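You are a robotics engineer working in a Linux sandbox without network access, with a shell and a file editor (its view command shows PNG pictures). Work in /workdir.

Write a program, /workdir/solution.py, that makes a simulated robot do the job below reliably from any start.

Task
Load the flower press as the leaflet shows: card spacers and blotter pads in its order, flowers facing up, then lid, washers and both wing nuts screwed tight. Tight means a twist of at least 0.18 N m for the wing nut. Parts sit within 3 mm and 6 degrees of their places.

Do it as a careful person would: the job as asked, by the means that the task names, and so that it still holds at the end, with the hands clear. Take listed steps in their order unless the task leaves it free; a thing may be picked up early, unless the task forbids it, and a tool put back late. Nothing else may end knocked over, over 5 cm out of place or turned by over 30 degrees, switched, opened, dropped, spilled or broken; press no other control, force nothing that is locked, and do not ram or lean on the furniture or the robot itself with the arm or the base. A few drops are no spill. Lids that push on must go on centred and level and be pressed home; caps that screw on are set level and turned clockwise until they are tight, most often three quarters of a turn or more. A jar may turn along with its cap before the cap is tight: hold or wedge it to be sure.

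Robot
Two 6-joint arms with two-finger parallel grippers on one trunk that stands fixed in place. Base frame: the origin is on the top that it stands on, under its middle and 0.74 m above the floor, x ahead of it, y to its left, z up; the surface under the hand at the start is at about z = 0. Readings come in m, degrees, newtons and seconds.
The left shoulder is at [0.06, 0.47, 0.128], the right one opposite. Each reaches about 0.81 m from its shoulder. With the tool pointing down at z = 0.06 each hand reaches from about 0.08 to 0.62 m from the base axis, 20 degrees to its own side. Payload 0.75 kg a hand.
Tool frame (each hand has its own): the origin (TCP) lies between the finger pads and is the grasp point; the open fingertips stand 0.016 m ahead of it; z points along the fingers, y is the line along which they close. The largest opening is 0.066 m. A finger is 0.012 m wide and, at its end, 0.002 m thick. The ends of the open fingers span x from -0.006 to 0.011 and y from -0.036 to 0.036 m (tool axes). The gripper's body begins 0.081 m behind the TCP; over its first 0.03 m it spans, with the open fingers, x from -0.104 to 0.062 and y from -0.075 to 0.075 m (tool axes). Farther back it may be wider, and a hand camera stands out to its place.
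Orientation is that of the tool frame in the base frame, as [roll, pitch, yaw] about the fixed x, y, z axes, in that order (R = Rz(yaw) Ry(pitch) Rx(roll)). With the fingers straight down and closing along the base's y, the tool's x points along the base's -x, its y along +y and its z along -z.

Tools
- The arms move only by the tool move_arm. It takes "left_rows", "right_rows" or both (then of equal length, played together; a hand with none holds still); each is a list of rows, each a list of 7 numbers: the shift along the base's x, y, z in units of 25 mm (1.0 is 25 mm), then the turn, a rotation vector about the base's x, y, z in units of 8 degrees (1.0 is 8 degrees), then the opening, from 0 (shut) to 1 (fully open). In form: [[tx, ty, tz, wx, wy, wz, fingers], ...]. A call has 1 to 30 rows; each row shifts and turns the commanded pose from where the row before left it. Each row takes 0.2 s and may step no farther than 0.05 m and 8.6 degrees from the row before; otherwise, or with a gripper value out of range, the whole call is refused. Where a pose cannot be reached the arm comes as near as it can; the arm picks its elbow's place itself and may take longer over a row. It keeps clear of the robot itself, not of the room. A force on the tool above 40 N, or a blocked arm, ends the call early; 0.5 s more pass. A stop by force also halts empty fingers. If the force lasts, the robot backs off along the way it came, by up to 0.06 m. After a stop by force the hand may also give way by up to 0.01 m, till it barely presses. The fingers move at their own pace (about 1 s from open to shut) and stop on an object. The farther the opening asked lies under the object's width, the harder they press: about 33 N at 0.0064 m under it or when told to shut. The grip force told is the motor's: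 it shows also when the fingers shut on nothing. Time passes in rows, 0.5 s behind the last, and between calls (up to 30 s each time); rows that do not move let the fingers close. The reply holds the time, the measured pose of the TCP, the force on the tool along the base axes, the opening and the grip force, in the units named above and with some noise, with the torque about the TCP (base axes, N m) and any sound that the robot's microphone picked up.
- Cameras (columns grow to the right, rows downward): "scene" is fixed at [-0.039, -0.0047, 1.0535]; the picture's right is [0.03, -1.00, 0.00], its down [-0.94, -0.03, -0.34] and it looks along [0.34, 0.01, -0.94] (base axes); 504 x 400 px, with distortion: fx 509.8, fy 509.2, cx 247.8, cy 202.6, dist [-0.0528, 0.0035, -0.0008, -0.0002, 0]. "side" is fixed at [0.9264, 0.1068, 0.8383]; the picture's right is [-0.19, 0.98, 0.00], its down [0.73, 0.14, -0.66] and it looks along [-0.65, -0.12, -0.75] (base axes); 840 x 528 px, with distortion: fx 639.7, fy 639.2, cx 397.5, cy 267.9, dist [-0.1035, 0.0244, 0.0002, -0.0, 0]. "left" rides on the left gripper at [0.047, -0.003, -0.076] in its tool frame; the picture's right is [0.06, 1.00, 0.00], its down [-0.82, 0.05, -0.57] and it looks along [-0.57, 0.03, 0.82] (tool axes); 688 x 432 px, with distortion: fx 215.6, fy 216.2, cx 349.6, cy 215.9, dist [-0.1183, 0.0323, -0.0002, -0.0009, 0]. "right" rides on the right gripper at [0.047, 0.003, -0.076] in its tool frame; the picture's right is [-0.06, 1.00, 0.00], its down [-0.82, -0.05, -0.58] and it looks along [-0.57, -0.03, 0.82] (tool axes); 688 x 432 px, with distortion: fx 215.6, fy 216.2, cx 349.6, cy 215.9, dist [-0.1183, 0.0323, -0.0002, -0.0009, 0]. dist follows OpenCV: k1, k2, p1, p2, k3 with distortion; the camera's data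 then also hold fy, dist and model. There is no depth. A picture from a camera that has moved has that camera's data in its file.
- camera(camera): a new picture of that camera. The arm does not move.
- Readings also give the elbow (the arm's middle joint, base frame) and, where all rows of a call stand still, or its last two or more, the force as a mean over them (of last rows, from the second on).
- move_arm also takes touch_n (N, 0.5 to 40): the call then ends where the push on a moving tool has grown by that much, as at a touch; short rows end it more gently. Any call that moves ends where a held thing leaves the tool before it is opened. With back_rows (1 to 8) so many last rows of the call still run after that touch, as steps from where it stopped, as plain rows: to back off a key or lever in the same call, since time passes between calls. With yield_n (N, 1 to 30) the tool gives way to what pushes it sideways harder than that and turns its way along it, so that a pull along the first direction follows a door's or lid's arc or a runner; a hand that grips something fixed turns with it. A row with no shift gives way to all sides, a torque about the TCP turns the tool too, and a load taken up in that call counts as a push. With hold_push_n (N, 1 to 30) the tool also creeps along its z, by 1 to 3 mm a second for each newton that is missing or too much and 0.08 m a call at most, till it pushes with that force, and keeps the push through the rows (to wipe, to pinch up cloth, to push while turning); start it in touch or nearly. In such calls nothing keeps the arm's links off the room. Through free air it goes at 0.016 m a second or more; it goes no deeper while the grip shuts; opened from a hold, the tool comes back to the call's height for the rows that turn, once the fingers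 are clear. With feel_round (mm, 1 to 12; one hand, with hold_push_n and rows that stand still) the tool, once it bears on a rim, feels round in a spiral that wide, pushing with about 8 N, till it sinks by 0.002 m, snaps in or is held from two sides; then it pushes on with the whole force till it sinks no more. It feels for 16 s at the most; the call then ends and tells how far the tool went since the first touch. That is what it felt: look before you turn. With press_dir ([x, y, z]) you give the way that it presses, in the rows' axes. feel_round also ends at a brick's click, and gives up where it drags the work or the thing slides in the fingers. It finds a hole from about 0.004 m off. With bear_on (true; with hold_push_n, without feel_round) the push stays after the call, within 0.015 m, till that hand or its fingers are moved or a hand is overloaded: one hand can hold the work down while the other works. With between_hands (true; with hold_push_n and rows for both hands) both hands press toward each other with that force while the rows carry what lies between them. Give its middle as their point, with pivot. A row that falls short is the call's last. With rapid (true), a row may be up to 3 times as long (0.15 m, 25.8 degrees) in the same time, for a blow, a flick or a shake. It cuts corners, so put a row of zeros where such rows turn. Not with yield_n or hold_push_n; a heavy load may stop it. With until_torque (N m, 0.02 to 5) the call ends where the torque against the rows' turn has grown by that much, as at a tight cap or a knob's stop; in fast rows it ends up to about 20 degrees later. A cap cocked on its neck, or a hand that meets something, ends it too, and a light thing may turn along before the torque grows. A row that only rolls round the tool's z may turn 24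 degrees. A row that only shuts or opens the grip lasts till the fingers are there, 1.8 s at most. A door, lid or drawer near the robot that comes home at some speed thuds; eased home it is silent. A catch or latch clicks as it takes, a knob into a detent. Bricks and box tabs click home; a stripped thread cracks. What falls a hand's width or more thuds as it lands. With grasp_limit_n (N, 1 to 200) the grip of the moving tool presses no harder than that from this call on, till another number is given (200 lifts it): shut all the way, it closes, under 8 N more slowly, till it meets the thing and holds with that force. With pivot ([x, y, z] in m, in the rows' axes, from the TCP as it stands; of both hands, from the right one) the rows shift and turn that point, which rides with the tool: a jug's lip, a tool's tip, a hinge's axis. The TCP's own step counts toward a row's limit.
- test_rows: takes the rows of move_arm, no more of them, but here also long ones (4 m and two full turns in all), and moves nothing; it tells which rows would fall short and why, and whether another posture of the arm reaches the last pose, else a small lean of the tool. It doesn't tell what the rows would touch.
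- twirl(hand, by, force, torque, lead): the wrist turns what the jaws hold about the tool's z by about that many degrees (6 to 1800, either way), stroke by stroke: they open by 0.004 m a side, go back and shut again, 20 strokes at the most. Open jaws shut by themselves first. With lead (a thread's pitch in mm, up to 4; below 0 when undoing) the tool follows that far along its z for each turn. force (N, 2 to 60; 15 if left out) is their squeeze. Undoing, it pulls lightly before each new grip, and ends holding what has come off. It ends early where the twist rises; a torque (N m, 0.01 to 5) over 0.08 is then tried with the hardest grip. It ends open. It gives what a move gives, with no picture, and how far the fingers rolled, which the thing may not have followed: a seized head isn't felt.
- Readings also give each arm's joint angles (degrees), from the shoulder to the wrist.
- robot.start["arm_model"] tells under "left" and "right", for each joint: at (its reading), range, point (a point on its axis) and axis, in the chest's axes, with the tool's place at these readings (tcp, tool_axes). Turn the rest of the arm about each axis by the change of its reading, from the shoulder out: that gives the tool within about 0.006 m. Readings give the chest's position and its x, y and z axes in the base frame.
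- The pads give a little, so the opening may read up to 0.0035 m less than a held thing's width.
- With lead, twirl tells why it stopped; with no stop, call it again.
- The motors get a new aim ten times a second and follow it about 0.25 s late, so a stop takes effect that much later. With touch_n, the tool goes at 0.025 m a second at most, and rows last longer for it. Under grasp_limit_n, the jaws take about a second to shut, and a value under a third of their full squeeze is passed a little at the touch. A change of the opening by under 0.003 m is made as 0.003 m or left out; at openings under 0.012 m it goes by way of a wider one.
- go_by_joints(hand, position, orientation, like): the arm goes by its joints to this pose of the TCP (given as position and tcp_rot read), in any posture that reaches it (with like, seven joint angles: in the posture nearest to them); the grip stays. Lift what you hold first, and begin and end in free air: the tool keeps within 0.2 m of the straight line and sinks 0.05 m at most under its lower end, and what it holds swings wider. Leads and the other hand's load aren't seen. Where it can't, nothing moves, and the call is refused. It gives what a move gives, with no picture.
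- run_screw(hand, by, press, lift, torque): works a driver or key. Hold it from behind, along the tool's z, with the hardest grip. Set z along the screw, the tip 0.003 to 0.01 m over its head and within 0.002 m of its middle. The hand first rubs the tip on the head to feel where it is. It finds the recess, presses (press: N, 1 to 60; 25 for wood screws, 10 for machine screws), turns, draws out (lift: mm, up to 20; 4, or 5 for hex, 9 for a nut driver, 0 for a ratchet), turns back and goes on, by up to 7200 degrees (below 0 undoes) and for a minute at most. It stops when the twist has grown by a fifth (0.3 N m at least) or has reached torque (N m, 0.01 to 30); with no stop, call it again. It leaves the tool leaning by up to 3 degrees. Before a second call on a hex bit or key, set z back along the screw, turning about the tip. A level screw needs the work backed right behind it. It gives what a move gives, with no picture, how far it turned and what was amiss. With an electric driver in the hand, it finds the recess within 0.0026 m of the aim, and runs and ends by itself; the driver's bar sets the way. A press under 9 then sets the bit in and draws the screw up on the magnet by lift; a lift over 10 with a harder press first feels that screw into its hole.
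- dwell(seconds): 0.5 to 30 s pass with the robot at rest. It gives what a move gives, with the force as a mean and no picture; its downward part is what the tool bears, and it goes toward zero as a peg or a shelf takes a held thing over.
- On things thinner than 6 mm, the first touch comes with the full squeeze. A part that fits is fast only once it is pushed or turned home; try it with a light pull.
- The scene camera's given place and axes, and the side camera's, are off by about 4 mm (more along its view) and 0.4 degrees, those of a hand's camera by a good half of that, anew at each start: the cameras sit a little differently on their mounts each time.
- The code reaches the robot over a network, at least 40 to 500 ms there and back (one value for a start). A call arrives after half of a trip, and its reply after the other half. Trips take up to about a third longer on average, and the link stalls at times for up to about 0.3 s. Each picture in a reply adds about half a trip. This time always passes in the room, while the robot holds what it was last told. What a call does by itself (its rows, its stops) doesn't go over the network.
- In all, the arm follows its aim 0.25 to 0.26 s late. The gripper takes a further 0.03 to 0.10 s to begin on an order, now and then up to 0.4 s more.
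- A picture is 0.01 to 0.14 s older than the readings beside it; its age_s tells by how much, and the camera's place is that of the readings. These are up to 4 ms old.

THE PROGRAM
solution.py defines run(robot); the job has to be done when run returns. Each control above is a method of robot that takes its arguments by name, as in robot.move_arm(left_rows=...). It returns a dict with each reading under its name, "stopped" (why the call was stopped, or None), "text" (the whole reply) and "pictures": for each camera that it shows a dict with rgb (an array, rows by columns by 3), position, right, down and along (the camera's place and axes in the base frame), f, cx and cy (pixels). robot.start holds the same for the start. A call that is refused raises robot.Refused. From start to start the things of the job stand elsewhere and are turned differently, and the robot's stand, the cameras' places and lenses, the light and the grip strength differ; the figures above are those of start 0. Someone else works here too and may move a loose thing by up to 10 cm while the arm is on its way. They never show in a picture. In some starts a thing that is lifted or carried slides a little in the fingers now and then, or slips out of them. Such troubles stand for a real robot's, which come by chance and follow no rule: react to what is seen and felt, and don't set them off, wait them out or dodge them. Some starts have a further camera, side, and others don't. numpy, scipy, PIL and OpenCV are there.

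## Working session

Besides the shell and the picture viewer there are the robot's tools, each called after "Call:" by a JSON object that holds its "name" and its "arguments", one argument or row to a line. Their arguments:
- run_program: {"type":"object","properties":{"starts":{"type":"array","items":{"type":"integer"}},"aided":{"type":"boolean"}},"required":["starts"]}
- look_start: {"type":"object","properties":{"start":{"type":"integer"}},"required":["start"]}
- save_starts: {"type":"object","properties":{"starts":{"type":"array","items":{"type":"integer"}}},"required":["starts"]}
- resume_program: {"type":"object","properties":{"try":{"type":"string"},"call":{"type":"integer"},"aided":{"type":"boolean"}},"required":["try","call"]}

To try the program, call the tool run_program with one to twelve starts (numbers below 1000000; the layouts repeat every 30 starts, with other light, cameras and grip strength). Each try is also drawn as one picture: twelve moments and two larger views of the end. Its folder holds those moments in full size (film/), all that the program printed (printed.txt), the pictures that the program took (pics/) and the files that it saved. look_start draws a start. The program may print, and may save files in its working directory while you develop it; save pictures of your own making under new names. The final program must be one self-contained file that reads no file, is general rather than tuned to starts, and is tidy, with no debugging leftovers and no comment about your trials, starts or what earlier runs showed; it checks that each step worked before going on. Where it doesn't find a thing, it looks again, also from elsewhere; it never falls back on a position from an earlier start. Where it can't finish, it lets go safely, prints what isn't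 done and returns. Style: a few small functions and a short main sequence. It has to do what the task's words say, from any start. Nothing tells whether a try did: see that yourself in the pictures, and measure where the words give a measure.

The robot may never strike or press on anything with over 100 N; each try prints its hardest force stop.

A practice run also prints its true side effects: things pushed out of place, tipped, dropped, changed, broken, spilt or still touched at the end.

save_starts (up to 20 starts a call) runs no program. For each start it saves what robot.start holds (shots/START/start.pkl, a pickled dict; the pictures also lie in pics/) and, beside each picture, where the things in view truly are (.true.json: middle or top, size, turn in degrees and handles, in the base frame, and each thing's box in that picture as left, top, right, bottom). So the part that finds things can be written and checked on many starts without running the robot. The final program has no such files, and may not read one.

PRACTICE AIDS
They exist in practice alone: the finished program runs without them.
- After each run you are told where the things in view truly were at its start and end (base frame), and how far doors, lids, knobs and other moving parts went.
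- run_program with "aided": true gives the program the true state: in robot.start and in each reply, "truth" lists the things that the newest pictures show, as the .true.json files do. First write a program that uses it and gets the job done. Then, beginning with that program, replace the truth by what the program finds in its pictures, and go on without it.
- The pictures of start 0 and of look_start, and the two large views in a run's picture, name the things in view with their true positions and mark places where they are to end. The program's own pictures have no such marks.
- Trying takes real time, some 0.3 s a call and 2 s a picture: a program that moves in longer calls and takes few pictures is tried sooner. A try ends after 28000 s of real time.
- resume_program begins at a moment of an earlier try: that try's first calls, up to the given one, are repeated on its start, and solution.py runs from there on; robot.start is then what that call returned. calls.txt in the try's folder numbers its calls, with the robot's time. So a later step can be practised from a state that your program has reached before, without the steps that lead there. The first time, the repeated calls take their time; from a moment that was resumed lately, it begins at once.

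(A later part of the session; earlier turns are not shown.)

```bash
cd /workdir; cat src/c_see.py src/d_world.py
```

```text
# ---------------------------------------------------------------- pictures

def camera_pose(picture):
    axes = np.array([picture["right"], picture["down"], picture["along"]]).T
    return pose(picture["position"], Rotation.from_matrix(axes).as_matrix())


def disc(radius):
    return cv2.getStructuringElement(cv2.MORPH_ELLIPSE, (2 * radius + 1,) * 2)


def log_colour(rgb):
    c = np.log(np.asarray(rgb, np.float32) + 2)
    return np.stack([c[..., 0] - c[..., 1], c[..., 2] - c[..., 1], c[..., 1]], -1)


def linear_colour(hue, brightness):
    return np.exp(np.array([hue[0], 0, hue[1]]) + brightness)


def unlike(colour, name, weight):
    """How far each colour is from the one of this name; weight is that of the brightness."""
    plain, pale, brightness = PALETTE[name]
    hue, paling = colour[..., :2] - plain, np.subtract(pale, plain)
    hue = hue - np.clip(hue @ paling / (paling @ paling), 0, 1)[..., None] * paling
    return np.sqrt((hue ** 2).sum(-1) + (weight * (colour[..., 2] - brightness)) ** 2)


class View:
    """A picture with its lens and the camera's pose."""

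    def __init__(self, picture, arm=None):
        self.image = picture["rgb"].astype(np.float32)
        self.size = np.array(self.image.shape[1::-1])
        self.focal = np.array([picture["f"], picture.get("fy", picture["f"])])
        self.middle = np.array([picture["cx"], picture["cy"]])
        self.distortion = np.array(picture.get("dist", np.zeros(5)), float)
        self.arm, self.q = arm, arm.q if arm else None
        self.pose = arm.camera(arm.q) if arm else camera_pose(picture)
        self.colour = log_colour(cv2.GaussianBlur(self.image, (0, 0), 0.8))
        self.board = self.board_colour() if arm is None or arm.white is None else arm.white
        self.colour -= self.board
        self.fingers = self.finger_mask() if arm else np.zeros(self.image.shape[:2], np.uint8)
        self.hidden = cv2.dilate(self.fingers, disc(4))
        self.seen, self.in_hand = {}, None

    def board_colour(self):
        """The board's colour under this light: the commonest bluish grey that is not very bright."""
        c = self.colour[::3, ::3].reshape(-1, 3)
        c = c[(c[:, 2] > np.log(48)) & (c[:, 2] < np.log(165)) & (np.abs(c[:, 0] + c[:, 1]) < 0.25)]
        blue = c[:, 1] - c[:, 0]
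        bins = np.arange(-0.3, 0.45, 0.02)
        counts = np.convolve(np.histogram(blue, bins)[0], [1, 2, 3, 2, 1], "same")
        peak = bins[np.flatnonzero(counts > 0.35 * counts.max())[-1]]
        return np.median(c[np.abs(blue - peak + 0.02) < 0.07], axis=0)

    def finger_mask(self):
        """The black regions that reach into the picture from its lower part."""
        bright = cv2.GaussianBlur(self.image.max(2), (0, 0), 1.2)
        limit = 0.52 * np.exp(self.board[2])
        dark = cv2.morphologyEx((bright < limit).astype(np.uint8), cv2.MORPH_OPEN, disc(2))
        dark[:int(0.33 * self.size[1])] = 0
        labels = cv2.connectedComponents(dark)[1]
        return (np.isin(labels, labels[-1]) & (labels > 0)).astype(np.uint8)

    def lens(self, points):
        """Pixels of points given in the camera's frame."""
        u = np.clip(points[..., :2] / np.maximum(points[..., 2:], 1e-3), -5, 5)
        x, y = u[..., :1], u[..., 1:]
        r2 = x * x + y * y
        k1, k2, p1, p2, k3 = self.distortion
        skew = np.concatenate([2 * p1 * x * y + p2 * (r2 + 2 * x * x), p1 * (r2 + 2 * y * y) + 2 * p2 * x * y], -1)
        return (u * (1 + r2 * (k1 + r2 * (k2 + r2 * k3))) + skew) * self.focal + self.middle

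    def pixels(self, points):
        return self.lens(carry(inverse(self.pose), points))

    def rays(self, pixels):
        K = np.array([[self.focal[0], 0, self.middle[0]], [0, self.focal[1], self.middle[1]], [0, 0, 1]])
        u = cv2.undistortPointsIter(np.array(pixels, float).reshape(-1, 1, 2), K, self.distortion,
                                    None, None, (3, 40, 1e-8)).reshape(-1, 2)
        return unit(np.c_[u, np.ones(len(u))]) @ self.pose[:3, :3].T

    @staticmethod
    def sample(layer, pixels, outside=0):
        pixels = pixels.astype(np.float32)
        return cv2.remap(layer, pixels[..., 0], pixels[..., 1], cv2.INTER_LINEAR, borderValue=outside)

    def hide(self, points):
        """Mark what lies behind these points' hull as hidden."""
        mask = np.zeros_like(self.hidden)
        outline = cv2.convexHull(np.clip(self.pixels(points), -3000, 3000).astype(np.int32))
        self.hidden = self.hidden | cv2.dilate(cv2.fillConvexPoly(mask, outline, 1), disc(5))

    def from_above(self, height, step=0.0015):
        """The plane at this height as a map: its points, their colours, and which are in sight."""
        x, y = np.meshgrid(np.arange(0.02, 0.64, step), np.arange(-0.58, 0.58, step), indexing="ij")
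        points = np.stack([x, y, np.full_like(x, height)], -1)
        pixels = self.pixels(points)
        steep = unit(self.pose[:3, 3] - points)[..., 2] > 0.5
        return points, self.sample(self.colour, pixels), steep & (self.sample(self.hidden, pixels, 1) == 0)


def classify(colour):
    """The name in PALETTE nearest to each colour."""
    return np.array(list(PALETTE))[np.argmin([unlike(colour, name, 0.3) for name in PALETTE], axis=0)]


class Part:
    """A flat part. Its frame lies in the middle of its top face, with y along its length."""

    def __init__(self, kind, where, height=None, anchor=None):
        self.kind, self.pose, self.height, self.anchor = kind, where, height, anchor
        self.thickness, self.width = thickness(kind), 2 * WASHER_RADIUS if kind == "washer" else PLATE_SIZE[0]
        self.colour = {"lid": "wood", "base": "wood", "washer": "white"}.get(kind, kind)
        if kind == "washer":
            edges = [self.circle(0, WASHER_RADIUS, 1, 36), self.circle(0, WASHER_BORE, -1, 12)]
        else:
            edges = [self.rectangle(*PLATE_SIZE)]
        if kind not in ("washer", "base"):
            edges += [self.circle(y, HOLE_RADIUS, -1, 12) for y in (-HOLE_AT, HOLE_AT)]
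        self.points, self.normals = (np.concatenate(e) for e in zip(*edges))

    @staticmethod
    def rectangle(width, length):
        points, normals, spacing = [], [], 0.008
        for sign in (-1, 1):
            for y in np.arange(spacing / 2, length, spacing) - length / 2:
                points.append([sign * width / 2, y, 0])
                normals.append(sign * X)
            for x in np.linspace(-0.42, 0.42, 9) * width:
                points.append([x, sign * length / 2, 0])
                normals.append(sign * Y)
        return np.array(points), np.array(normals)

    @staticmethod
    def circle(y, radius, outward, count):
        angles = np.arange(count) * 2 * np.pi / count
        ring = np.c_[np.cos(angles), np.sin(angles), np.zeros(count)]
        return radius * ring + y * Y, outward * ring


class Sighting:
    """A part's pose in the camera's frame, fitted to the edges near a first guess."""

    FLOOR = np.diag(np.r_[[1e-4] * 3, [1e-3] * 3] ** 2)

    def __init__(self, view, part, guess, spread, reaches=(8, 5, 3, 2)):
        self.part, self.relative, self.matched, self.in_sight = part, guess, 0.0, 0.0
        change, prior = np.zeros(7), np.r_[spread, 0.25] ** -2.0
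        for reach in reaches:
            found = self.seek(view, reach)
            if found is None:
                return
            for _ in range(4):
                errors, slopes = self.errors(view, *found[:3])
                errors = errors + change[6]
                weights = found[3] / (1 + (errors / (0.2 * reach)) ** 2) / 0.35 ** 2
                H = slopes.T @ (slopes * weights[:, None]) + np.diag(prior)
                change -= np.linalg.solve(H, slopes.T @ (weights * errors) + change * prior)
                self.relative = guess @ twist(change[:6])
        told = 3 if part.kind == "washer" else 6
        H = np.linalg.inv(np.linalg.inv(H)[:told, :told]) - np.diag(prior[:told])
        H = np.pad(H, (0, 6 - told))
        self.information = np.linalg.solve(np.eye(6) + H @ self.FLOOR, H)
        self.matched = self.judge(view, errors, found[3])

    def seek(self, view, reach):
        """The edge points in sight, the pixels where they are found, the normals there, and weights."""
        part, relative = self.part, self.relative
        points, normals = carry(relative, part.points), part.normals @ relative[:3, :3].T
        pixels = view.lens(points)
        along = unit(view.lens(points + 1e-4 * np.cross(relative[:3, 2], normals)) - pixels)
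        across = np.c_[along[:, 1], -along[:, 0]]
        across *= np.sign(((view.lens(points + 1e-4 * normals) - pixels) * across).sum(1))[:, None]
        steps = np.arange(-reach - 1.5, reach + 1.51, 0.5)
        lines = pixels[:, None] + steps[:, None] * across[:, None]
        steep = -unit(points) @ relative[:3, 2] > 0.4
        clear = (view.sample(view.hidden, lines, 1).max(1) == 0) & (points[:, 2] > 0.03) & steep
        self.clear, self.in_sight = clear, clear.mean()
        if clear.sum() < 10:
            return None
        profile = view.sample(view.image, lines[clear]) / linear_colour(view.board[:2], view.board[2])
        foreign = np.linalg.norm(profile - linear_colour(*PALETTE[part.colour][::2]), axis=2)
        fall = np.linalg.norm(profile[:, 1:-3] - profile[:, 3:-1], axis=2)
        steps = steps[2:-2]
        score = fall * (foreign[:, 4:] > foreign[:, :-4]) * (1 - 0.3 * (steps / reach) ** 2)
        best = np.clip(score.argmax(1), 1, len(steps) - 2)
        a, b, c = (fall[np.arange(len(best)), best + i] for i in (-1, 0, 1))
        offset = steps[best] + 0.5 * np.clip(0.5 * (a - c) / np.minimum(a - 2 * b + c, -1e-6), -1, 1)
        wall = ((view.lens(points - part.thickness * relative[:3, 2]) - pixels) * across).sum(1)[clear]
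        self.sharp = wall < 0.3
        weights = (score.max(1) > 0.06) * np.where(self.sharp, 1, 0.03)
        return part.points[clear], pixels[clear] + offset[:, None] * across[clear], across[clear], weights

    def errors(self, view, points, pixels, across):
        """The edges' distances (pixels) from the model, with their slopes for a twist and for blur."""
        points = carry(self.relative, points)
        here = view.lens(points)
        slopes = np.stack([((view.lens(points + 1e-5 * e) - here) * across).sum(1) / 1e-5 for e in np.eye(3)], 1)
        slopes = np.c_[slopes, np.cross(points, slopes)] @ adjoint(self.relative)
        return ((here - pixels) * across).sum(1), np.c_[slopes, np.ones(len(points))]

    def judge(self, view, errors, weights):
        """The least of the shares that match: of the colour, the edges along it and those across it."""
        part = self.part
        inner = carry(self.relative, part.points - 0.003 * part.normals)[self.clear]
        colours = view.sample(view.colour, view.lens(inner)[None])[0]
        shares = [np.mean(unlike(colours, part.colour, 0.17) < 0.15), 3 * self.in_sight]
        matches = (np.abs(errors) < 0.8) & (weights > 0)
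        for axis in (0, 1):
            these = self.sharp & (np.abs(part.normals[self.clear, axis]) > 0.7)
            shares.append(matches[these].sum() / max(these.sum(), 6))
        self.shares = shares
        return min(shares)


class StudSighting(Sighting):
    """The studs' middle lines, as they stand out from what is behind them."""

    def seek(self, view, reach):
        found, steps = [], np.arange(-0.008, 0.00801, 0.00025)
        for side in self.part.bare:
            axis = np.array([[0, side * HOLE_AT, z] for z in np.arange(-0.001, -self.part.thickness, -0.001)])
            points = carry(self.relative, axis)
            sideways = np.cross(self.relative[:3, 2], unit(points[0]))
            slant, sideways = np.linalg.norm(sideways), unit(sideways)
            lines = view.lens(points[:, None] + steps[:, None] * sideways)
            strip = view.sample(view.colour, lines) * [1, 1, 0.35]
            sides = strip[:, :7].mean(1), strip[:, -7:].mean(1)
            clear = view.sample(view.hidden, lines, 1).max(1) == 0
            clear &= (np.linalg.norm(sides[0] - sides[1], axis=1) < 0.07) & (points[:, 2] > 0.03)
            clear &= (axis[:, 2] + self.part.thickness) * slant > 0.0035
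            if clear.sum() < 4 or np.linalg.norm(points[0]) > 0.22:
                continue
            apart = np.linalg.norm(strip - (sides[0] + sides[1])[:, None] / 2, axis=2)[clear]
            cover = np.clip(apart / (0.8 * np.median(apart[:, np.abs(steps) < 0.003], axis=1)[:, None] + 0.02), 0, 1)
            profile = cover.mean(0)
            boxes = np.convolve(profile - 0.5, np.ones(25), "same") * (np.abs(steps) < 0.003)
            inside = np.abs(steps - steps[boxes.argmax()]) < 0.0026
            near = np.abs(steps - steps[boxes.argmax()]) < 0.0045
            if profile[inside].mean() > 0.75 and profile[~near].mean() < 0.3:
                mass = np.clip((profile - 0.25) / 0.4, 0, 1) * near
                middle = np.flatnonzero(clear)[clear.sum() // 2]
                pixel = view.lens(points[middle] + steps @ mass / mass.sum() * sideways)
                along = unit(view.lens(points[middle] + 1e-4 * self.relative[:3, 2]) - view.lens(points[middle]))
                found.append((axis[middle], pixel, [along[1], -along[0]], 1.0))
        return [np.array(column) for column in zip(*found)] or None

    def judge(self, view, errors, weights):
        return 1.0


def wooden_kind(view, T):
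    """The lid bears a print, the base none; None if too little of the plate is in sight."""
    x, y = np.meshgrid(np.arange(-0.018, 0.018, 0.0015), np.arange(-0.06, 0.06, 0.0015))
    pixels = view.pixels(carry(T, np.dstack([x, y, 0 * x])))
    visible = view.sample(view.hidden, pixels, 1) == 0
    printed = (view.sample(view.colour, pixels)[..., 0] < -0.1) & visible
    return "lid" if printed.mean() > 0.04 else "base" if visible.mean() > 0.65 else None


def plate_guesses(view, corners):
    """Poses in the camera's frame of a plate that shows these corners, given as points on their rays."""
    rays = carry(inverse(view.pose), corners)
    outline = np.array([[1, 1, 0], [-1, 1, 0], [-1, -1, 0], [1, -1, 0]]) * np.r_[PLATE_SIZE, 0] / 2
    if np.cross(corners[1] - corners[0], corners[2] - corners[1])[2] < 0:
        rays = rays[::-1]
    if np.linalg.norm(corners[1] - corners[0]) > np.linalg.norm(corners[2] - corners[1]):
        rays = np.roll(rays, 1, 0)
    _, turns, shifts, _ = cv2.solvePnPGeneric(outline, rays[:, :2] / rays[:, 2:], np.eye(3), None,
                                              flags=cv2.SOLVEPNP_IPPE)
    return [twist(np.r_[shift.ravel(), rotation.ravel()]) for rotation, shift in zip(turns, shifts)]


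def find_parts(view):
    """For each patch of a part's colour, guesses at what lies there: (kind, pose of the top face)."""
    step, patches = 0.0015, []
    points, colour, visible = view.from_above(BASE_TOP, step)
    names = classify(colour)
    names[~visible | (colour[..., 2] < -0.6)] = "board"
    for name in ("card", "pink", "blue", "yellow", "green", "wood", "white"):
        mask = names == name if name != "white" else np.isin(names, ("white", "table")) & (colour[..., 2] > 0.25)
        mask = cv2.morphologyEx(mask.astype(np.uint8), cv2.MORPH_OPEN, disc(1))
        if name != "white":
            cv2.drawContours(mask, cv2.findContours(mask, cv2.RETR_EXTERNAL, cv2.CHAIN_APPROX_SIMPLE)[0], -1, 1, -1)
        mask = cv2.morphologyEx(cv2.morphologyEx(mask, cv2.MORPH_CLOSE, disc(3)), cv2.MORPH_OPEN, disc(4))
        for contour in cv2.findContours(mask, cv2.RETR_EXTERNAL, cv2.CHAIN_APPROX_NONE)[0]:
            box = cv2.boxPoints(cv2.minAreaRect(contour))[:, ::-1] * step + points[0, 0, :2]
            short, long = sorted([box[1] - box[0], box[2] - box[1]], key=np.linalg.norm)
            width, length = np.linalg.norm(short), np.linalg.norm(long)
            inside = cv2.drawContours(np.zeros_like(mask), [contour], -1, 1, -1)
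            middle = np.r_[box.mean(0), BASE_TOP]
            if name == "white":
                around = (cv2.dilate(inside, disc(9)) > cv2.dilate(inside, disc(4))) & visible
                backed = (colour[around][:, 2] < 0.25) | (names[around] == "wood")
                if 0.016 < width and length < 0.046 and backed.sum() > 0.4 * around.sum():
                    patches.append([("washer", pose(raised(view, middle, top))) for top in (BASE_TOP, STUD_TOP - 0.01)])
            elif 0.022 < width < 0.11 and 0.11 < length < 0.3:
                kinds = ["lid", "base"] if name == "wood" else [name]
                guesses = [(kind, T) for kind in kinds for T in level_guesses(view, kind, middle, short, long)]
                hull = cv2.approxPolyN(cv2.convexHull(contour), 4, ensure_convex=True).reshape(-1, 2)
                if len(hull) == 4:
                    corners = np.c_[hull[:, ::-1] * step + points[0, 0, :2], np.full(4, BASE_TOP)]
                    guesses += [(kinds[0], view.pose @ T) for T in plate_guesses(view, corners)]
                patches.append(guesses)
    return patches


def raised(view, point, height):
    """The point at this height that the camera sees in the same direction."""
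    eye = view.pose[:3, 3]
    return eye + (point - eye) * (height - eye[2]) / (point[2] - eye[2])


def level_guesses(view, kind, middle, short, long):
    """Poses of a plate on the rack that shares the middle or a corner with a patch."""
    spare = [(np.linalg.norm(side) - size) / 2 for side, size in zip((short, long), PLATE_SIZE)]
    shifts = [[0.0] if abs(s) < 0.004 else [-s, s] for s in spare]
    places = [middle + np.r_[a * unit(short) + b * unit(long), 0] for a in shifts[0] for b in shifts[1]]
    return [pose(raised(view, place, stored_height(kind))) @ turn(Z, wrap(heading(long) - 90, 180)) for place in places]

# ---------------------------------------------------------------- the world

def apart(part, other):
    return np.linalg.norm(part.pose[:2, 3] - other.pose[:2, 3])


def sight_patch(view, guesses):
    """The first of the guesses that the edges bear out."""
    spread = np.r_[0.006, 0.006, 0.012, 0.07, 0.1, 0.06]
    for kind, T in guesses:
        if T[0, 0] < 0:
            T = T @ turn(Z, 180)
        seen = Sighting(view, Part(kind, T, stored_height(kind)), inverse(view.pose) @ T, spread, (8, 5, 3, 2, 2))
        if seen.matched > 0.82:
            seen.part.pose = view.pose @ seen.relative
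            if kind not in ("lid", "base") or wooden_kind(view, seen.part.pose) == kind:
                return seen


class World:
    """The parts' places and the arms' calibration, adjusted together to all sightings."""

    JITTER = np.r_[[2e-4] * 3, [6e-4] * 3]
    PLAY = np.array([7e-4, 7e-4, 0.008])

    def __init__(self, robot):
        self.robot = robot
        self.arms = [Arm(robot, "left"), Arm(robot, "right")]
        self.marks = []     # each part in each place where it has been seen
        self.present = []   # those that are still there and not covered
        self.stack = []     # what has been put on the studs
        self.nuts = []      # the places of loose wing nuts
        self.fastened = []  # the sides whose stud bears a nut
        self.tightened = []  # those whose nut is tight
        self.studs, self.shots, self.busy = None, [], self.arms[0]
        self.middle = np.array([0.31, 0.0, 0.0])
        self.adjust(1)

    def arm(self, side):
        return self.arms[side < 0]

    def stud(self, side):
        return carry(self.studs.pose, [0, side * HOLE_AT, 0])

    def of_kind(self, kind):
        return [part for part in self.present if part.kind == kind]

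    def loose(self, kind):
        return [part for part in self.of_kind(kind) if part not in self.stack]

    def top(self):
        """The height of the uppermost plate on the studs."""
        return max(part.height for part in self.stack if part.kind != "washer")

    def add(self, part):
        self.marks.append(part)
        self.present.append(part)
        self.covariance = block_diag(self.covariance, np.diag(np.r_[[0.0015] * 3, [0.01] * 3] ** 2))
        return part

    def forget(self, part):
        self.present = [other for other in self.present if other is not part]

    def renew_studs(self, covered):
        """The base has play in its holders, so the studs are measured anew after each touch."""
        anchor = self.studs or self.stack[0]
        self.forget(self.studs)
        self.studs = self.add(Part("studs", at_height(anchor.pose, STUD_TOP), STUD_TOP, anchor))
        self.studs.thickness = STUD_TOP - covered
        self.studs.bare = [side for side in (-1, 1) if side not in self.fastened]
        for i, part in enumerate(self.stack):
            if part in self.present and part.kind != "base":
                self.forget(part)
                anchor = None if part.kind == "washer" else self.studs
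                self.stack[i] = self.add(Part(part.kind, part.pose, part.height, anchor))

    def columns(self, thing):
        """Where an arm's or a part's values lie among all unknowns."""
        size = len(Arm.SIGMA)
        if thing in self.arms:
            return size * self.arms.index(thing) + np.arange(size)
        return 2 * size + 6 * self.marks.index(thing) + np.arange(6)

    def slopes(self, arm, camera, moves, part):
        """How the part's pose in the camera changes with the unknowns, and with a jitter of the camera."""
        A = np.zeros((6, 2 * len(Arm.SIGMA) + 6 * len(self.marks)))
        back = -adjoint(inverse(part.pose))
        A[:, self.columns(arm)], A[:, self.columns(part)] = back @ moves, np.eye(6)
        return A, back @ adjoint(camera)

    def priors(self):
        """Normal equations for what is known beforehand: small errors, level parts, their heights."""
        sigma = np.r_[np.tile(Arm.SIGMA, 2), np.tile([0.05] * 3 + [0.3] * 3, len(self.marks))]
        H, g = np.diag(sigma ** -2.0), np.zeros(len(sigma))
        for arm in self.arms:
            g[self.columns(arm)] = arm.calibration / Arm.SIGMA ** 2
        for part in self.marks:
            if part.height is not None:
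                up, at = part.pose[2, :3], self.columns(part)
                A = np.zeros((3, 6))
                A[0, :3], A[1:, 3:] = up, np.cross(np.eye(3), up)[:2]
                scale = np.array([3e-4, 4e-3, 4e-3])
                errors = np.r_[min(part.pose[2, 3] - np.atleast_1d(part.height), key=abs), up[:2]] / scale
                A, weight = A / scale[:, None], 1 / (1 + errors @ errors / 30)
                H[np.ix_(at, at)] += weight * A.T @ A
                g[at] += weight * A.T @ errors
            if part.anchor:
                at = np.r_[self.columns(part), self.columns(part.anchor)]
                A = np.hstack([np.eye(6), -np.eye(6)])[[0, 1, 5]] / self.PLAY[:, None]
                H[np.ix_(at, at)] += A.T @ A
                g[at] += A.T @ (untwist(inverse(part.anchor.pose) @ part.pose)[[0, 1, 5]] / self.PLAY)
        return H, g

    def adjust(self, rounds=2):
        """Least squares over all pictures so far."""
        for _ in range(rounds):
            H, g = self.priors()
            for arm, q, sightings in self.shots:
                camera, moves = arm.camera(q), arm.camera_slopes(q)
                own, cross, pull = np.diag(self.JITTER ** -2.0), np.zeros((6, len(g))), np.zeros(6)
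                for seen in sightings:
                    A, B = self.slopes(arm, camera, moves, seen.part)
                    error = untwist(inverse(camera @ seen.relative) @ seen.part.pose)
                    W = seen.information / (1 + seen.misfit / 30)
                    at = np.flatnonzero(A.any(0))
                    H[np.ix_(at, at)] += A[:, at].T @ W @ A[:, at]
                    g += A.T @ (W @ error)
                    own, cross, pull = own + B.T @ W @ B, cross + B.T @ W @ A, pull + B.T @ W @ error
                    seen.last = A, B, error
                H -= cross.T @ np.linalg.solve(own, cross)
                g -= cross.T @ np.linalg.solve(own, pull)
                for seen in sightings:
                    seen.last += (own, cross, pull)
            self.covariance = np.linalg.inv(H)
            step = -self.covariance @ g
            for arm in self.arms:
                arm.calibration = arm.calibration + step[self.columns(arm)]
            for part in self.marks:
                part.pose = part.pose @ twist(step[self.columns(part)])
            for seen in (seen for shot in self.shots for seen in shot[2]):
                A, B, error, own, cross, pull = seen.last
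                error = error + A @ step - B @ np.linalg.solve(own, pull + cross @ step)
                seen.misfit, seen.last = error @ seen.information @ error, None

    def doubt(self, view, part):
        """The covariance of the part's pose in this view."""
        A, B = self.slopes(view.arm, view.pose, view.arm.camera_slopes(view.q), part)
        return A @ self.covariance @ A.T + (B * self.JITTER ** 2) @ B.T

    def surprise(self, view, seen, part):
        """How ill a sighting fits the part's known place, as a chi-square."""
        error, H = untwist(inverse(view.pose @ seen.relative) @ part.pose), seen.information
        return error @ np.linalg.solve(np.eye(6) + H @ self.doubt(view, part), H @ error)

    def take_in(self, view, sightings):
        """Add sightings to the newest shot and adjust everything."""
        for seen in sightings:
            seen.misfit = 0.0
            view.seen[seen.part] = seen
        if sightings:
            self.shots[-1][2].extend(sightings)
            self.adjust()
            view.pose = view.arm.camera(view.q)

    def track(self, view):
        """Sight the known parts where they are expected."""
        sightings = []
        for part in self.present:
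            if part not in view.seen:
                doubt = np.sqrt(np.diag(self.doubt(view, part)))
                spread = doubt + np.r_[[0.001] * 3, [0.005] * 3]
                reaches = (8, 5, 3, 2) if doubt[:2].max() > 0.001 else (4, 2, 2)
                guess = inverse(view.pose) @ part.pose
                if part.kind == "studs":
                    seen = StudSighting(view, part, guess, spread, (8,))
                else:
                    seen = Sighting(view, part, guess, spread, reaches)
                if seen.matched > 0.7 and self.surprise(view, seen, part) < 60:
                    sightings.append(seen)
        self.take_in(view, sightings)

    def discover(self, view):
        """Sight the parts wherever they lie; one of a kind goes first, for it cannot be mistaken."""
        candidates = [sight_patch(view, guesses) for guesses in find_parts(view)]
        for seen in sorted(filter(None, candidates), key=lambda s: STOCK[s.part.kind]):
            new = seen.part
            new.pose = view.pose @ seen.relative
            twins = [part for part in [*view.seen, *self.stack] if part.kind == new.kind and apart(part, new) < 0.015]
            if self.stack:
                new.height = np.array([0, BOARD_TOP, RACK_TOP, RACK_TOP + 0.004, self.top()]) + new.thickness
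                twins = [part for part in twins if part in view.seen or new.pose[2, 3] < part.pose[2, 3] + 0.005]
            if twins or (new.kind == "base" and self.stack):
                continue
            near = 0.12 if STOCK[new.kind] == 1 else 0.025
            known = [part for part in self.loose(new.kind) if part not in view.seen and apart(part, new) < near]
            fitting = min(known, key=lambda part: self.surprise(view, seen, part), default=None)
            if fitting and self.surprise(view, seen, fitting) < 150:
                seen.part = fitting
            else:
                self.make_room(view, new)
                self.add(new)
            self.take_in(view, [seen])

    def make_room(self, view, new):
        """Forget the part that the new one must be, if it was moved."""
        known = [part for part in self.loose(new.kind) if part not in view.seen]
        nearest = min(known, key=lambda part: apart(part, new), default=None)
        if nearest and (STOCK[new.kind] == 1 or apart(nearest, new) < 0.03):
            self.forget(nearest)

    def look(self, arm, search=False):
        """Take a picture with this arm's camera and learn from it."""
        arm.rest()
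        view = View(self.robot.camera(camera=arm.name)["pictures"][arm.name], arm)
        self.shots.append((arm, arm.q, []))
        if arm.held:
            view.in_hand = arm.held.measure(view)
        if search:
            self.discover(view)
        self.track(view)
        return view
```

```bash
cd /workdir; cat src/e_plates.py src/e_room.py src/f_nutsee.py src/g_washers.py
```

```text
# ---------------------------------------------------------------- getting about and finding things

def travel(arm, goal, **options):
    """Go to goal by way of a height that clears the studs."""
    T, way = arm.tool(), []
    if np.linalg.norm(T[:2, 3] - goal[:2, 3]) > 0.02 or np.linalg.norm(gap(goal, T)[3:]) > 0.3:
        way = [at_height(P, TRAVEL) for P in (T, goal) if P[2, 3] < TRAVEL - 0.005]
    arm.go(*way, goal, **options)


def park(arm):
    """Lift the hand and take it over its own side of the board."""
    travel(arm, downward([0.27, 0.36 * arm.side, 0.20], 45 * arm.side, 10), speed=0.22)


def take_turn(world, arm):
    """Get the other hand out of the way."""
    world.busy, other = arm, world.arm(-arm.side)
    if other.tool()[1, 3] * other.side < 0.28:
        park(other)


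def visit(world, arm, lookout):
    """Take the hand to a lookout; whether it is within reach."""
    x, y, z, yaw, tilt = lookout
    T = downward(world.middle + [x, y * arm.side, z], yaw * arm.side, tilt)
    if not arm.reaches(T):
        return False
    take_turn(world, arm)
    travel(arm, T, speed=0.22, opening=FULL_OPENING)
    return True


def survey(world, arm, lookout):
    if visit(world, arm, lookout):
        world.look(arm, search=True)
        for base in world.of_kind("base"):
            world.middle = base.pose[:3, 3] * [1, 1, 0]


def find(world, kind):
    """The loose parts of this kind; both hands look for those that are missing."""
    arms = world.busy, world.arm(-world.busy.side)
    wanted = STOCK[kind] - sum(part.kind == kind for part in world.stack)
    for lookouts, enough in ((LOOKOUTS, wanted), (MORE_LOOKOUTS, 1)):
        for arm, lookout in product(arms, lookouts):
            if len(world.loose(kind)) < enough:
                survey(world, arm, lookout)
    if not world.loose(kind):
        raise Failed(f"no {NAMES[kind]} is to be seen")
    return world.loose(kind)


def confirm(world, arm, part):
    """Look whether the part is where it is taken to be."""
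    view = world.look(arm)
    if part not in view.seen:
        world.discover(view)
    if part not in view.seen:
        world.forget(part)
        raise Failed(f"the {NAMES[part.kind]} is not where it should be")


def find_press(world):
    """Look over the whole board from several places, which also calibrates the arms."""
    for arm in world.arms:
        arm.resync()
    for arm, lookout in product(world.arms, LOOKOUTS):
        survey(world, arm, lookout)
    world.stack = find(world, "base")[:1]
    world.renew_studs(BASE_TOP)


# ---------------------------------------------------------------- taking plates and washers

class Held:
    """A part between the fingers, with its pose in the camera's frame."""

    def __init__(self, arm, part):
        self.arm, self.part, self.origin = arm, Part(part.kind, None), arm.tool()
        self.relative, self.bottom = inverse(arm.camera()) @ part.pose, -part.thickness

    def frame(self):
        return self.arm.mount() @ self.relative

    def pose(self):
        return self.arm.camera() @ self.relative

    def measure(self, view):
        """Find the part anew, also if it has slid or swung; whether it was found."""
        spread = np.r_[[0.003] * 3, [0.08, 0.03, 0.03]]
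        best = None
        for slide, swing in product((0, -0.007, 0.007), (0, -0.15, 0.15)):
            seen = Sighting(view, self.part, self.relative @ twist([0, slide, 0, swing, 0, 0]), spread, (10, 6, 3, 2, 2))
            if seen.matched > 0.65 and (best is None or seen.matched > best.matched):
                best = seen
                if best.matched > 0.9:
                    break
        if best:
            log("held", self.part.kind, "%.2f" % best.matched, untwist(inverse(self.relative) @ best.relative) * 1e3)
            self.relative = best.relative
        corners = np.r_[self.part.points, self.part.points - self.part.thickness * Z]
        view.hide(carry(view.pose @ self.relative, corners))
        return best is not None


def check_hold(world, arm):
    """Measure the thing in the fingers; it has to be there."""
    if arm.width < EMPTY or not world.look(arm).in_hand:
        raise Failed(f"the {arm.name} hand has lost its hold")


def flat_grasps(arm, part):
    """Tool poses on a plate or a washer, best first."""
    middle = carry(part.pose, [0, 0, 0.002 - part.thickness])
    if part.kind == "washer":
        depths, places, tilts = (0.005, 0.003, 0.0005), (0,), (15, 25, 35, 5)
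        yaws = arm.side * np.array([90, 110, 45, 0, -45, -90])
    else:
        depths, places, tilts = (0.007, 0.003, 0.0005), (0.008, -0.01, 0.025, -0.025), (20, 26, 32, 12)
        yaws = wrap(heading(part.pose[:3, 0]), 180) + arm.side * np.array([90, -90])
    for depth, along, yaw, tilt in product(depths, places, yaws, tilts):
        T = downward(middle, yaw, tilt)
        yield shifted(T, along * unit(T[:3, 0] * [1, 1, 0])) @ inverse(pad(depth))


def flat_grasp(world, arms, part, target):
    """An arm, its grasp and its opening, such that it can take the part and bring it to target."""
    blocks = obstacles(world, world.nuts, part)
    for arm, spare in product(arms, (0.018, 0.008)):
        points = hand_points(part.width + spare)
        for T in flat_grasps(arm, part):
            end = target @ inverse(part.pose) @ T
            if part.kind == "washer":
                end = facing(end, 90 * arm.side)
            if clear(blocks, T, points) and arm.reaches(T, at_height(T, TRAVEL + 0.005), at_height(end, TRAVEL)):
                log("grasp", part.kind, arm.name, "yaw", heading(T[:3, 1]) - 90, "lean", 180 - slant(T), T[:3, 3] * 1e3, spare)
                return arm, inverse(part.pose) @ T, part.width + spare
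    world.forget(part)
    raise Failed(f"there is no room to grasp the {NAMES[part.kind]}")


def pick(world, arms, part, target):
    """Take a plate or a washer where it lies; the arm that holds it."""
    arm, grasp, opening = flat_grasp(world, arms, part, target)
    take_turn(world, arm)
    travel(arm, shifted(part.pose @ grasp, 0.05 * Z), opening=opening)
    confirm(world, arm, part)
    arm.go(shifted(part.pose @ grasp, 0.014 * Z), speed=0.08)
    confirm(world, arm, part)
    arm.settle(part.pose @ grasp, within=(0.0015, 0.001, 1.0))
    arm.grip(0.0)
    log("gripped", part.kind, arm.width, arm.squeeze, gap(part.pose @ grasp, arm.tool()) * 1e3)
    world.forget(part)
    if abs(arm.width - part.width) > 0.006:
        raise Failed(f"the fingers have missed the {NAMES[part.kind]}")
    arm.held = (HeldWasher if part.kind == "washer" else Held)(arm, part)
    arm.go(shifted(arm.tool(), 0.02 * Z), speed=0.06, learn=0)
    return arm


def let_go(arm, opening, height=TRAVEL):
    arm.held = None
    arm.grip(opening)
    arm.go(shifted(arm.tool(), 0.012 * Z), at_height(arm.tool(), height), speed=0.1, learn=0)


# ---------------------------------------------------------------- stacking plates

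def thread(world, arm, place):
    """Lower the held plate over the studs to place(), the pose that its top face is to have."""
    held = arm.held

    def over_studs(rise):
        return at_height(place(), STUD_TOP + rise + held.part.thickness)

    for _ in range(4):
        travel(arm, shifted(over_studs(0.02), [-0.055, 0.02 * arm.side, 0]) @ inverse(held.frame()))
        check_hold(world, arm)
        arm.go(over_studs(0.015) @ inverse(held.frame()), speed=0.08)
        check_hold(world, arm)
        arm.go(over_studs(0.009) @ inverse(held.frame()), speed=0.05)
        arm.settle(over_studs(0.003), held.frame(), within=(0.0007, 0.0018, 0.5), tries=8)
        log("aligned", gap(over_studs(0.003), held.pose()) * 1e3)
        arm.go(over_studs(-0.007) @ inverse(held.frame()), speed=0.025, learn=0)
        check_hold(world, arm)
        log("entered", gap(over_studs(-0.007), held.pose()) * 1e3)
        if carry(held.pose(), held.part.points)[:, 2].max() - held.part.thickness < STUD_TOP - 0.003:
            arm.go(shifted(place(), 0.007 * Z) @ inverse(held.frame()), speed=0.05, learn=0)
            return
        world.renew_studs(world.top())
    raise Failed(f"the {NAMES[held.part.kind]} does not go over the studs")


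def sits_at(part, T):
    return np.linalg.norm(part.pose[:3, 3] - T[:3, 3]) < 0.003 and slant(part.pose) < 4


def stack_plate(world, kind):
    """Put a plate of this kind on the studs: one that lies on others, else one on the busy hand's side."""
    height = world.top() + thickness(kind)

    def place():
        return pose([*world.studs.pose[:2, 3], height]) @ turn(Z, heading(world.studs.pose[:3, 0]))

    part = max(find(world, kind), key=lambda p: (p.pose[2, 3] > stored_height(kind) + 0.002, p.pose[1, 3] * world.busy.side))
    if not sits_at(part, place()):
        arm = pick(world, sorted(world.arms, key=lambda arm: arm.distance(part.pose[:3, 3])), part, place())
        thread(world, arm, place)
        let_go(arm, FULL_OPENING)
        world.forget(world.stack[-1])
        world.renew_studs(height)
        part = world.add(Part(kind, place(), height, world.studs))
        confirm(world, arm, part)
    log("placed", kind, gap(part.pose, place()) * 1e3)
    part.height = height
    world.stack.append(part)

# ---------------------------------------------------------------- room for the hand

def board_pose(world):
    return world.stack[0].pose @ pose(BOARD_AHEAD * X)


def ground(world, point):
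    """The height of the stack, the board or the table, whichever is under the point."""
    for T, size, top in ((world.studs.pose, PLATE_SIZE, world.top()), (board_pose(world), BOARD_SIZE, BOARD_TOP)):
        if np.all(np.abs(carry(inverse(T), point)[:2]) < np.array(size) / 2):
            return top
    return 0.0


def obstacles(world, nuts, wanted=None):
    """What stands on the table, as rounded blocks: pose, half width and length, radius, height."""
    board, press = board_pose(world), world.studs.pose
    blocks = [(pose(), (2, 2), 0, 0.0), (board, np.array(BOARD_SIZE) / 2, 0, BOARD_TOP),
              (press, np.array(PLATE_SIZE) / 2, 0.001, world.top()), (pose(), (0, 0), 0.045, 1.0)]
    for side in (-1, 1):
        blocks += [(board @ pose(side * y * Y), (BOARD_SIZE[0] / 2, 0.004), 0, RACK_TOP) for y in RAILS_AT]
        blocks += [(board @ pose([0.08, side * 0.044, 0]), (0.072, 0.004), 0, RACK_TOP)]
        blocks += [(board @ pose([0.03, side * 0.147, 0]), (0, 0), 0.008, RACK_TOP)]
        blocks += [(press @ pose(side * 0.082 * Y), (0.034, 0.012), 0, RACK_TOP + 0.002)]
        radius, rise = (0.017, 0.01) if side in world.fastened else (0.004, 0)
        blocks += [(pose(world.stud(side)), (0, 0), radius, STUD_TOP + rise)]
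    for part in world.present:
        if part.kind in NAMES and part not in (wanted, *world.stack):
            half = (0, 0) if part.kind == "washer" else np.array(PLATE_SIZE) / 2
            blocks += [(part.pose, half, WASHER_RADIUS * (part.kind == "washer"), part.pose[2, 3])]
    for arm in world.arms:
        blocks += [(pose(arm.points[0]), (0, 0), 0.055, 0.2), (pose(arm.points[0]), (0, 0), 0.095, 0.025)]
    return blocks + [(pose(place), (0, 0), 0.017, place[2] + 0.008) for place in nuts]


def hand_points(opening):
    """Points on the fingers, the gripper's body and its camera."""
    fingers = [[PAD_MIDDLE + a * (0.0055 + 0.3 * d), b * min(opening / 2 + c * (0.002 + 0.45 * d), 0.075), FINGERTIP - d]
               for d in np.arange(0, 0.1, 0.004) for a in (-1, 0, 1) for b in (-1, 1) for c in (0, 1)]
    body = [[x, y, z] for x in np.linspace(-0.104, 0.062, 17) for y in np.linspace(-0.075, 0.075, 16)
            for z in (-0.081, -0.111)]
    camera = [[x, y, z] for x, z in ((0.045, -0.07), (0.066, -0.062), (0.073, -0.072), (0.08, -0.083))
              for y in np.linspace(-0.022, 0.022, 5)]
    return np.array(fingers + body + camera)


def clear(blocks, T, points):
    """Whether the hand's points keep off the blocks; the fingertips alone may touch a top."""
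    margins = 0.06 * (FINGERTIP - points[:, 2])
    points = carry(T, points)
    for where, half, radius, top in blocks:
        beside = np.linalg.norm(np.maximum(np.abs(carry(inverse(where), points)[:, :2]) - half, 0), axis=1)
        if np.any((beside < radius + margins + 0.002) & (points[:, 2] < top + margins - 0.0015)):
            return False
    return True

# ---------------------------------------------------------------- wing nuts in pictures

def nut_pieces():
    """The corners of the hub and of both wings. The frame lies in the hub's base, x along the wings."""
    hub = np.vstack([Part.circle(0, radius, 1, 14)[0] + height * Z for radius, height in HUB])
    wing = np.array([[x, y, z] for x, z in WING for y in (-WING_HALF, WING_HALF)])
    return [hub, wing, wing * [-1, 1, 1]]


NUT_PIECES = nut_pieces()
NUT_POINTS = np.vstack(NUT_PIECES)


def brass(colour):
    """How surely each colour is that of brass, which pales where it is bright."""
    red, blue, bright = np.moveaxis(colour, -1, 0)
    return np.clip((-blue - 1.2 * red - 0.28) / 0.2, 0, 1) * (red > np.where(bright > 0.6, -0.06, 0.16))


class Silhouette:
    """The brass in a picture round a place, to be compared with a nut's outline."""

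    def __init__(self, view, place, radius=0.028):
        self.view = view
        middle, distance = view.pixels(place), np.linalg.norm(view.pose[:3, 3] - place)
        self.scale = view.focal[0] / distance * 0.001
        steps = np.arange(-radius, radius, 0.001) * 1000 * self.scale
        grid = np.stack(np.meshgrid(steps, steps), -1) + middle
        seen = view.sample(cv2.GaussianBlur(brass(view.colour), (0, 0), 0.4 * self.scale), grid)
        seen = cv2.morphologyEx(seen, cv2.MORPH_CLOSE, disc(1))
        solid = binary_fill_holes(seen > 0.5)
        seen[cv2.erode(solid.astype(np.uint8), disc(1)) > 0] = 1
        keep = view.sample(view.hidden, grid, 1) == 0
        keep &= np.linalg.norm(grid - middle, axis=2) < radius * 1000 * self.scale
        bright = view.sample(view.colour, grid)[..., 2]
        keep &= solid | (bright < max(np.percentile(bright, 70), 0.4) + 0.15)
        self.grid, self.seen = grid[keep].astype(np.float32), seen[keep]

    def drawn(self, T, blur=0.35):
        distance = np.full(len(self.grid), 1e3, np.float32)
        for piece in NUT_PIECES:
            hull = cv2.convexHull(self.view.pixels(carry(T, piece)).astype(np.float32))[:, 0]
            normals = unit((np.roll(hull, -1, 0) - hull)[:, ::-1] * np.float32([1, -1]))
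            distance = np.minimum(distance, (self.grid @ normals.T - (hull * normals).sum(1)).max(1))
        return 0.5 - 0.5 * np.tanh(distance / (2 * blur * self.scale))

    def overlap(self, T):
        drawn = self.drawn(T)
        return np.minimum(drawn, self.seen).sum() / max(np.maximum(drawn, self.seen).sum(), 30)


def fit_nut(silhouettes, guess, spread, level=None, axes=np.eye(3)):
    """The nut's pose near guess; spread tells how far its middle may shift and turn along the axes."""
    middle = pose(carry(guess, NUT_MIDDLE), axes)

    def moved(x):
        T = middle @ twist(x * spread) @ inverse(middle) @ guess
        return T if level is None else shifted(T, (level + x[2] * spread[2] - carry(T, NUT_POINTS)[:, 2].min()) * Z)

    def errors(x, blur):
        return np.concatenate([x] + [s.drawn(moved(x), blur) - s.seen for s in silhouettes])

    x = np.zeros(6)
    for blur in (1.0, 0.35):
        x = least_squares(lambda y: errors(y - 10, blur), x + 10, diff_step=0.003, max_nfev=8, xtol=1e-3).x - 10
    return moved(x), np.mean([s.overlap(moved(x)) for s in silhouettes])


def resting_nut(place, yaw, tilt, roll):
    """A nut with its middle over place, lying on the level of place."""
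    T = turn(Z, yaw) @ turn(X, tilt) @ turn(Z, roll)
    lowest = carry(T, NUT_POINTS)[:, 2].min()
    return shifted(T, place - np.r_[carry(T, NUT_MIDDLE)[:2], lowest])


def press_corners(world, height):
    """The corners of the stack at this height."""
    x, y = np.array(PLATE_SIZE) / 2 + 0.001
    return carry(at_height(world.studs.pose, height), [[x, y, 0], [-x, y, 0], [-x, -y, 0], [x, -y, 0]])


def hide_kit(world, view, sides):
    """Hide what might pass for brass: the pads, the sides of the stack, the nuts on these sides' studs."""
    before, top = view.hidden, press_corners(world, world.top())
    view.hide(np.r_[top, press_corners(world, BOARD_TOP)])
    lid = cv2.fillConvexPoly(np.zeros_like(before), np.clip(view.pixels(top), -3000, 3000).astype(np.int32), 1)
    view.hidden = np.where(lid, before, view.hidden)
    for part in world.present:
        if part not in world.stack and part.kind not in ("studs", "washer"):
            view.hide(carry(part.pose, part.points))
    for side in sides:
        view.hide(Part.circle(0, 0.017, 1, 12)[0] + world.stud(side) + 0.005 * Z)


def brass_spots(world, view):
    """The places of brass patches that have a nut's size, with the patches' areas."""
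    mask = cv2.morphologyEx(((brass(view.colour) > 0.5) & (view.hidden == 0)).astype(np.uint8), cv2.MORPH_CLOSE, disc(2))
    _, _, stats, middles = cv2.connectedComponentsWithStats(mask)
    eye, spots = view.pose[:3, 3], []
    for area, middle in zip(stats[1:, 4], middles[1:]):
        ray, right, down = view.rays(middle + [[0, 0], [1, 0], [0, 1]])
        for level in (world.top(), BOARD_TOP, 0.0):
            distance = (level + 0.007 - eye[2]) / min(ray[2], -0.01)
            place = eye + distance * ray
            if ground(world, place) >= level:
                break
        area = area * np.linalg.norm(np.cross(right - ray, down - ray)) * distance ** 2
        ahead = place[0] - world.middle[0]
        if ray[2] < -0.5 and 1e-4 < area < 9e-4 and -0.3 < ahead < 0.2 and abs(place[1]) < 0.6:
            spots.append((place, area))
    return spots


def locate_nut(world, views, place, known=None):
    """The pose of the nut that best explains the brass round place, and how well."""
    place = np.r_[place[:2], ground(world, place)]
    silhouettes = [Silhouette(view, place + 0.007 * Z) for view in views]
    guesses = [resting_nut(place, yaw, *rest) for rest in NUT_RESTS for yaw in range(0, 360, 20)]
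    guesses = [centred(T, silhouettes[-1]) for T in guesses]
    guesses = sorted(guesses, key=lambda T: -sum(s.overlap(T) for s in silhouettes))[:4]
    guesses = guesses if known is None else [known] + guesses[:3]
    spread = np.array([0.004, 0.004, 0.0003, 0.05, 0.05, 0.3])
    nut, fit = max((fit_nut(silhouettes, T, spread, place[2]) for T in guesses), key=lambda found: found[1])
    if slant(nut) < 12:
        nut, fit = fit_nut(silhouettes, resting_nut(np.r_[carry(nut, NUT_MIDDLE)[:2], place[2]], heading(nut[:3, 0]), 0, 0),
                           spread * [1, 1, 1, 0.05, 0.05, 1], place[2])
    return nut, fit


def centred(T, silhouette):
    """The nut, shifted level until its outline's middle is that of the brass."""
    view, drawn = silhouette.view, silhouette.drawn(T)
    near = silhouette.drawn(T, 8.0) > 0.25
    rays = view.rays([weights @ silhouette.grid / (weights.sum() + 1e-6) for weights in (drawn, silhouette.seen * near)])
    points = rays * (carry(T, NUT_MIDDLE)[2] - view.pose[2, 3]) / rays[:, 2:]
    return shifted(T, np.clip(points[1] - points[0], -0.01, 0.01))

# ---------------------------------------------------------------- washers

class HeldWasher(Held):
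    """A washer between the fingers, which shade it so that only its outline tells."""

    def measure(self, view):
        part, eye = self.part, inverse(self.relative)[:3, 3]
        walled = ((eye - part.points) * part.normals).sum(1) > 0
        outline = part.points - np.outer(walled, part.thickness * Z)
        steps = np.arange(-0.005, 0.005, 0.0002)
        shifts = np.array([[x, y, 0] for x in steps for y in steps])
        inner, outer = (view.lens(carry(self.relative, shifts[:, None] + outline + offset * part.normals))
                        for offset in (-0.0005, 0.0005))
        change = (view.sample(view.colour, inner) - view.sample(view.colour, outer)) * [1, 1, 0.4]
        contrast = np.sqrt(np.linalg.norm(change, axis=2).clip(0, 0.4)).mean(1)
        log("held washer", contrast.max(), np.median(contrast), shifts[contrast.argmax()] * 1e3)
        self.relative = self.relative @ pose(shifts[contrast.argmax()])
        view.hide(carry(view.pose @ self.relative, outline))
        return True


def set_on_stud(world, arm, side, attitude, depth):
    """Bring the held washer or nut down on a stud till it has sunk by depth; attitude() turns the tool."""
    held = arm.held

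    def goal(rise):
        T = pose(rotation=attitude()[:3, :3])
        return shifted(T, world.stud(side) + rise * Z - carry(T @ held.frame(), held.bottom * Z))

    def error():
        return world.stud(side) - carry(held.pose(), held.bottom * Z)

    travel(arm, shifted(goal(0.015), -0.025 * unit(attitude()[:3, 0] * [1, 1, 0])))
    check_hold(world, arm)
    arm.go(goal(0.012), speed=0.05)
    check_hold(world, arm)
    hover, touch = goal(0.003), goal(-depth - 0.002)
    for _ in range(5):
        arm.peck(hover)
        log("hover", error() * 1e3)
        if np.linalg.norm(error()[:2]) < 0.0007 and abs(error()[2] + 0.003) < 0.002:
            break
    arm.go(touch, speed=0.012, learn=0)
    for attempt in range(12):
        log("peck", error() * 1e3, arm.force)
        if error()[2] > depth - 0.0015:
            return
        offset = 0.0008 * (attempt > 1) * np.array([np.cos(2.4 * attempt), np.sin(2.4 * attempt), 0])
        arm.peck(shifted(touch, offset), rise=depth + 0.007, touching=True)
    raise Failed("the stud is not to be hit")


def press_home(arm, place):
    """Push a washer that hangs on its stud down with a fingertip on either side."""
    T = downward(place + (FINGERTIP + 0.001) * Z, 90 * arm.side) @ pose(-PAD_MIDDLE * X)
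    arm.go(shifted(T, 0.022 * Z), opening=0.013, speed=0.08)
    arm.settle(shifted(T, 0.022 * Z))
    arm.go(T, speed=0.02, learn=0)
    let_go(arm, 0.04)


def stack_washer(world, side):
    """Put a washer on the stud at this side."""
    height = world.top() + THICKNESS["washer"]

    def place():
        return at_height(pose(world.stud(side)), height)

    def level():
        tip = twist(np.r_[0, 0, 0, np.cross(arm.held.pose()[:3, 2], Z)])
        return facing(tip @ arm.tool(), 90 * arm.side)

    part = min(find(world, "washer"), key=lambda part: np.linalg.norm(part.pose[:3, 3] - place()[:3, 3]))
    if not sits_at(part, place()):
        arm = pick(world, [world.arm(side), world.arm(-side)], part, place())
        set_on_stud(world, arm, side, level, 0.004)
        arm.go(shifted(arm.tool(), (height + 0.005 - arm.held.pose()[2, 3]) * Z), speed=0.02, learn=0)
        let_go(arm, 0.04)
        world.renew_studs(height)
        part = world.add(Part("washer", place(), height))
        if part not in world.look(arm).seen:
            press_home(arm, place()[:3, 3])
            confirm(world, arm, part)
    log("placed washer", gap(part.pose, place()) * 1e3)
    world.stack.append(part)
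```

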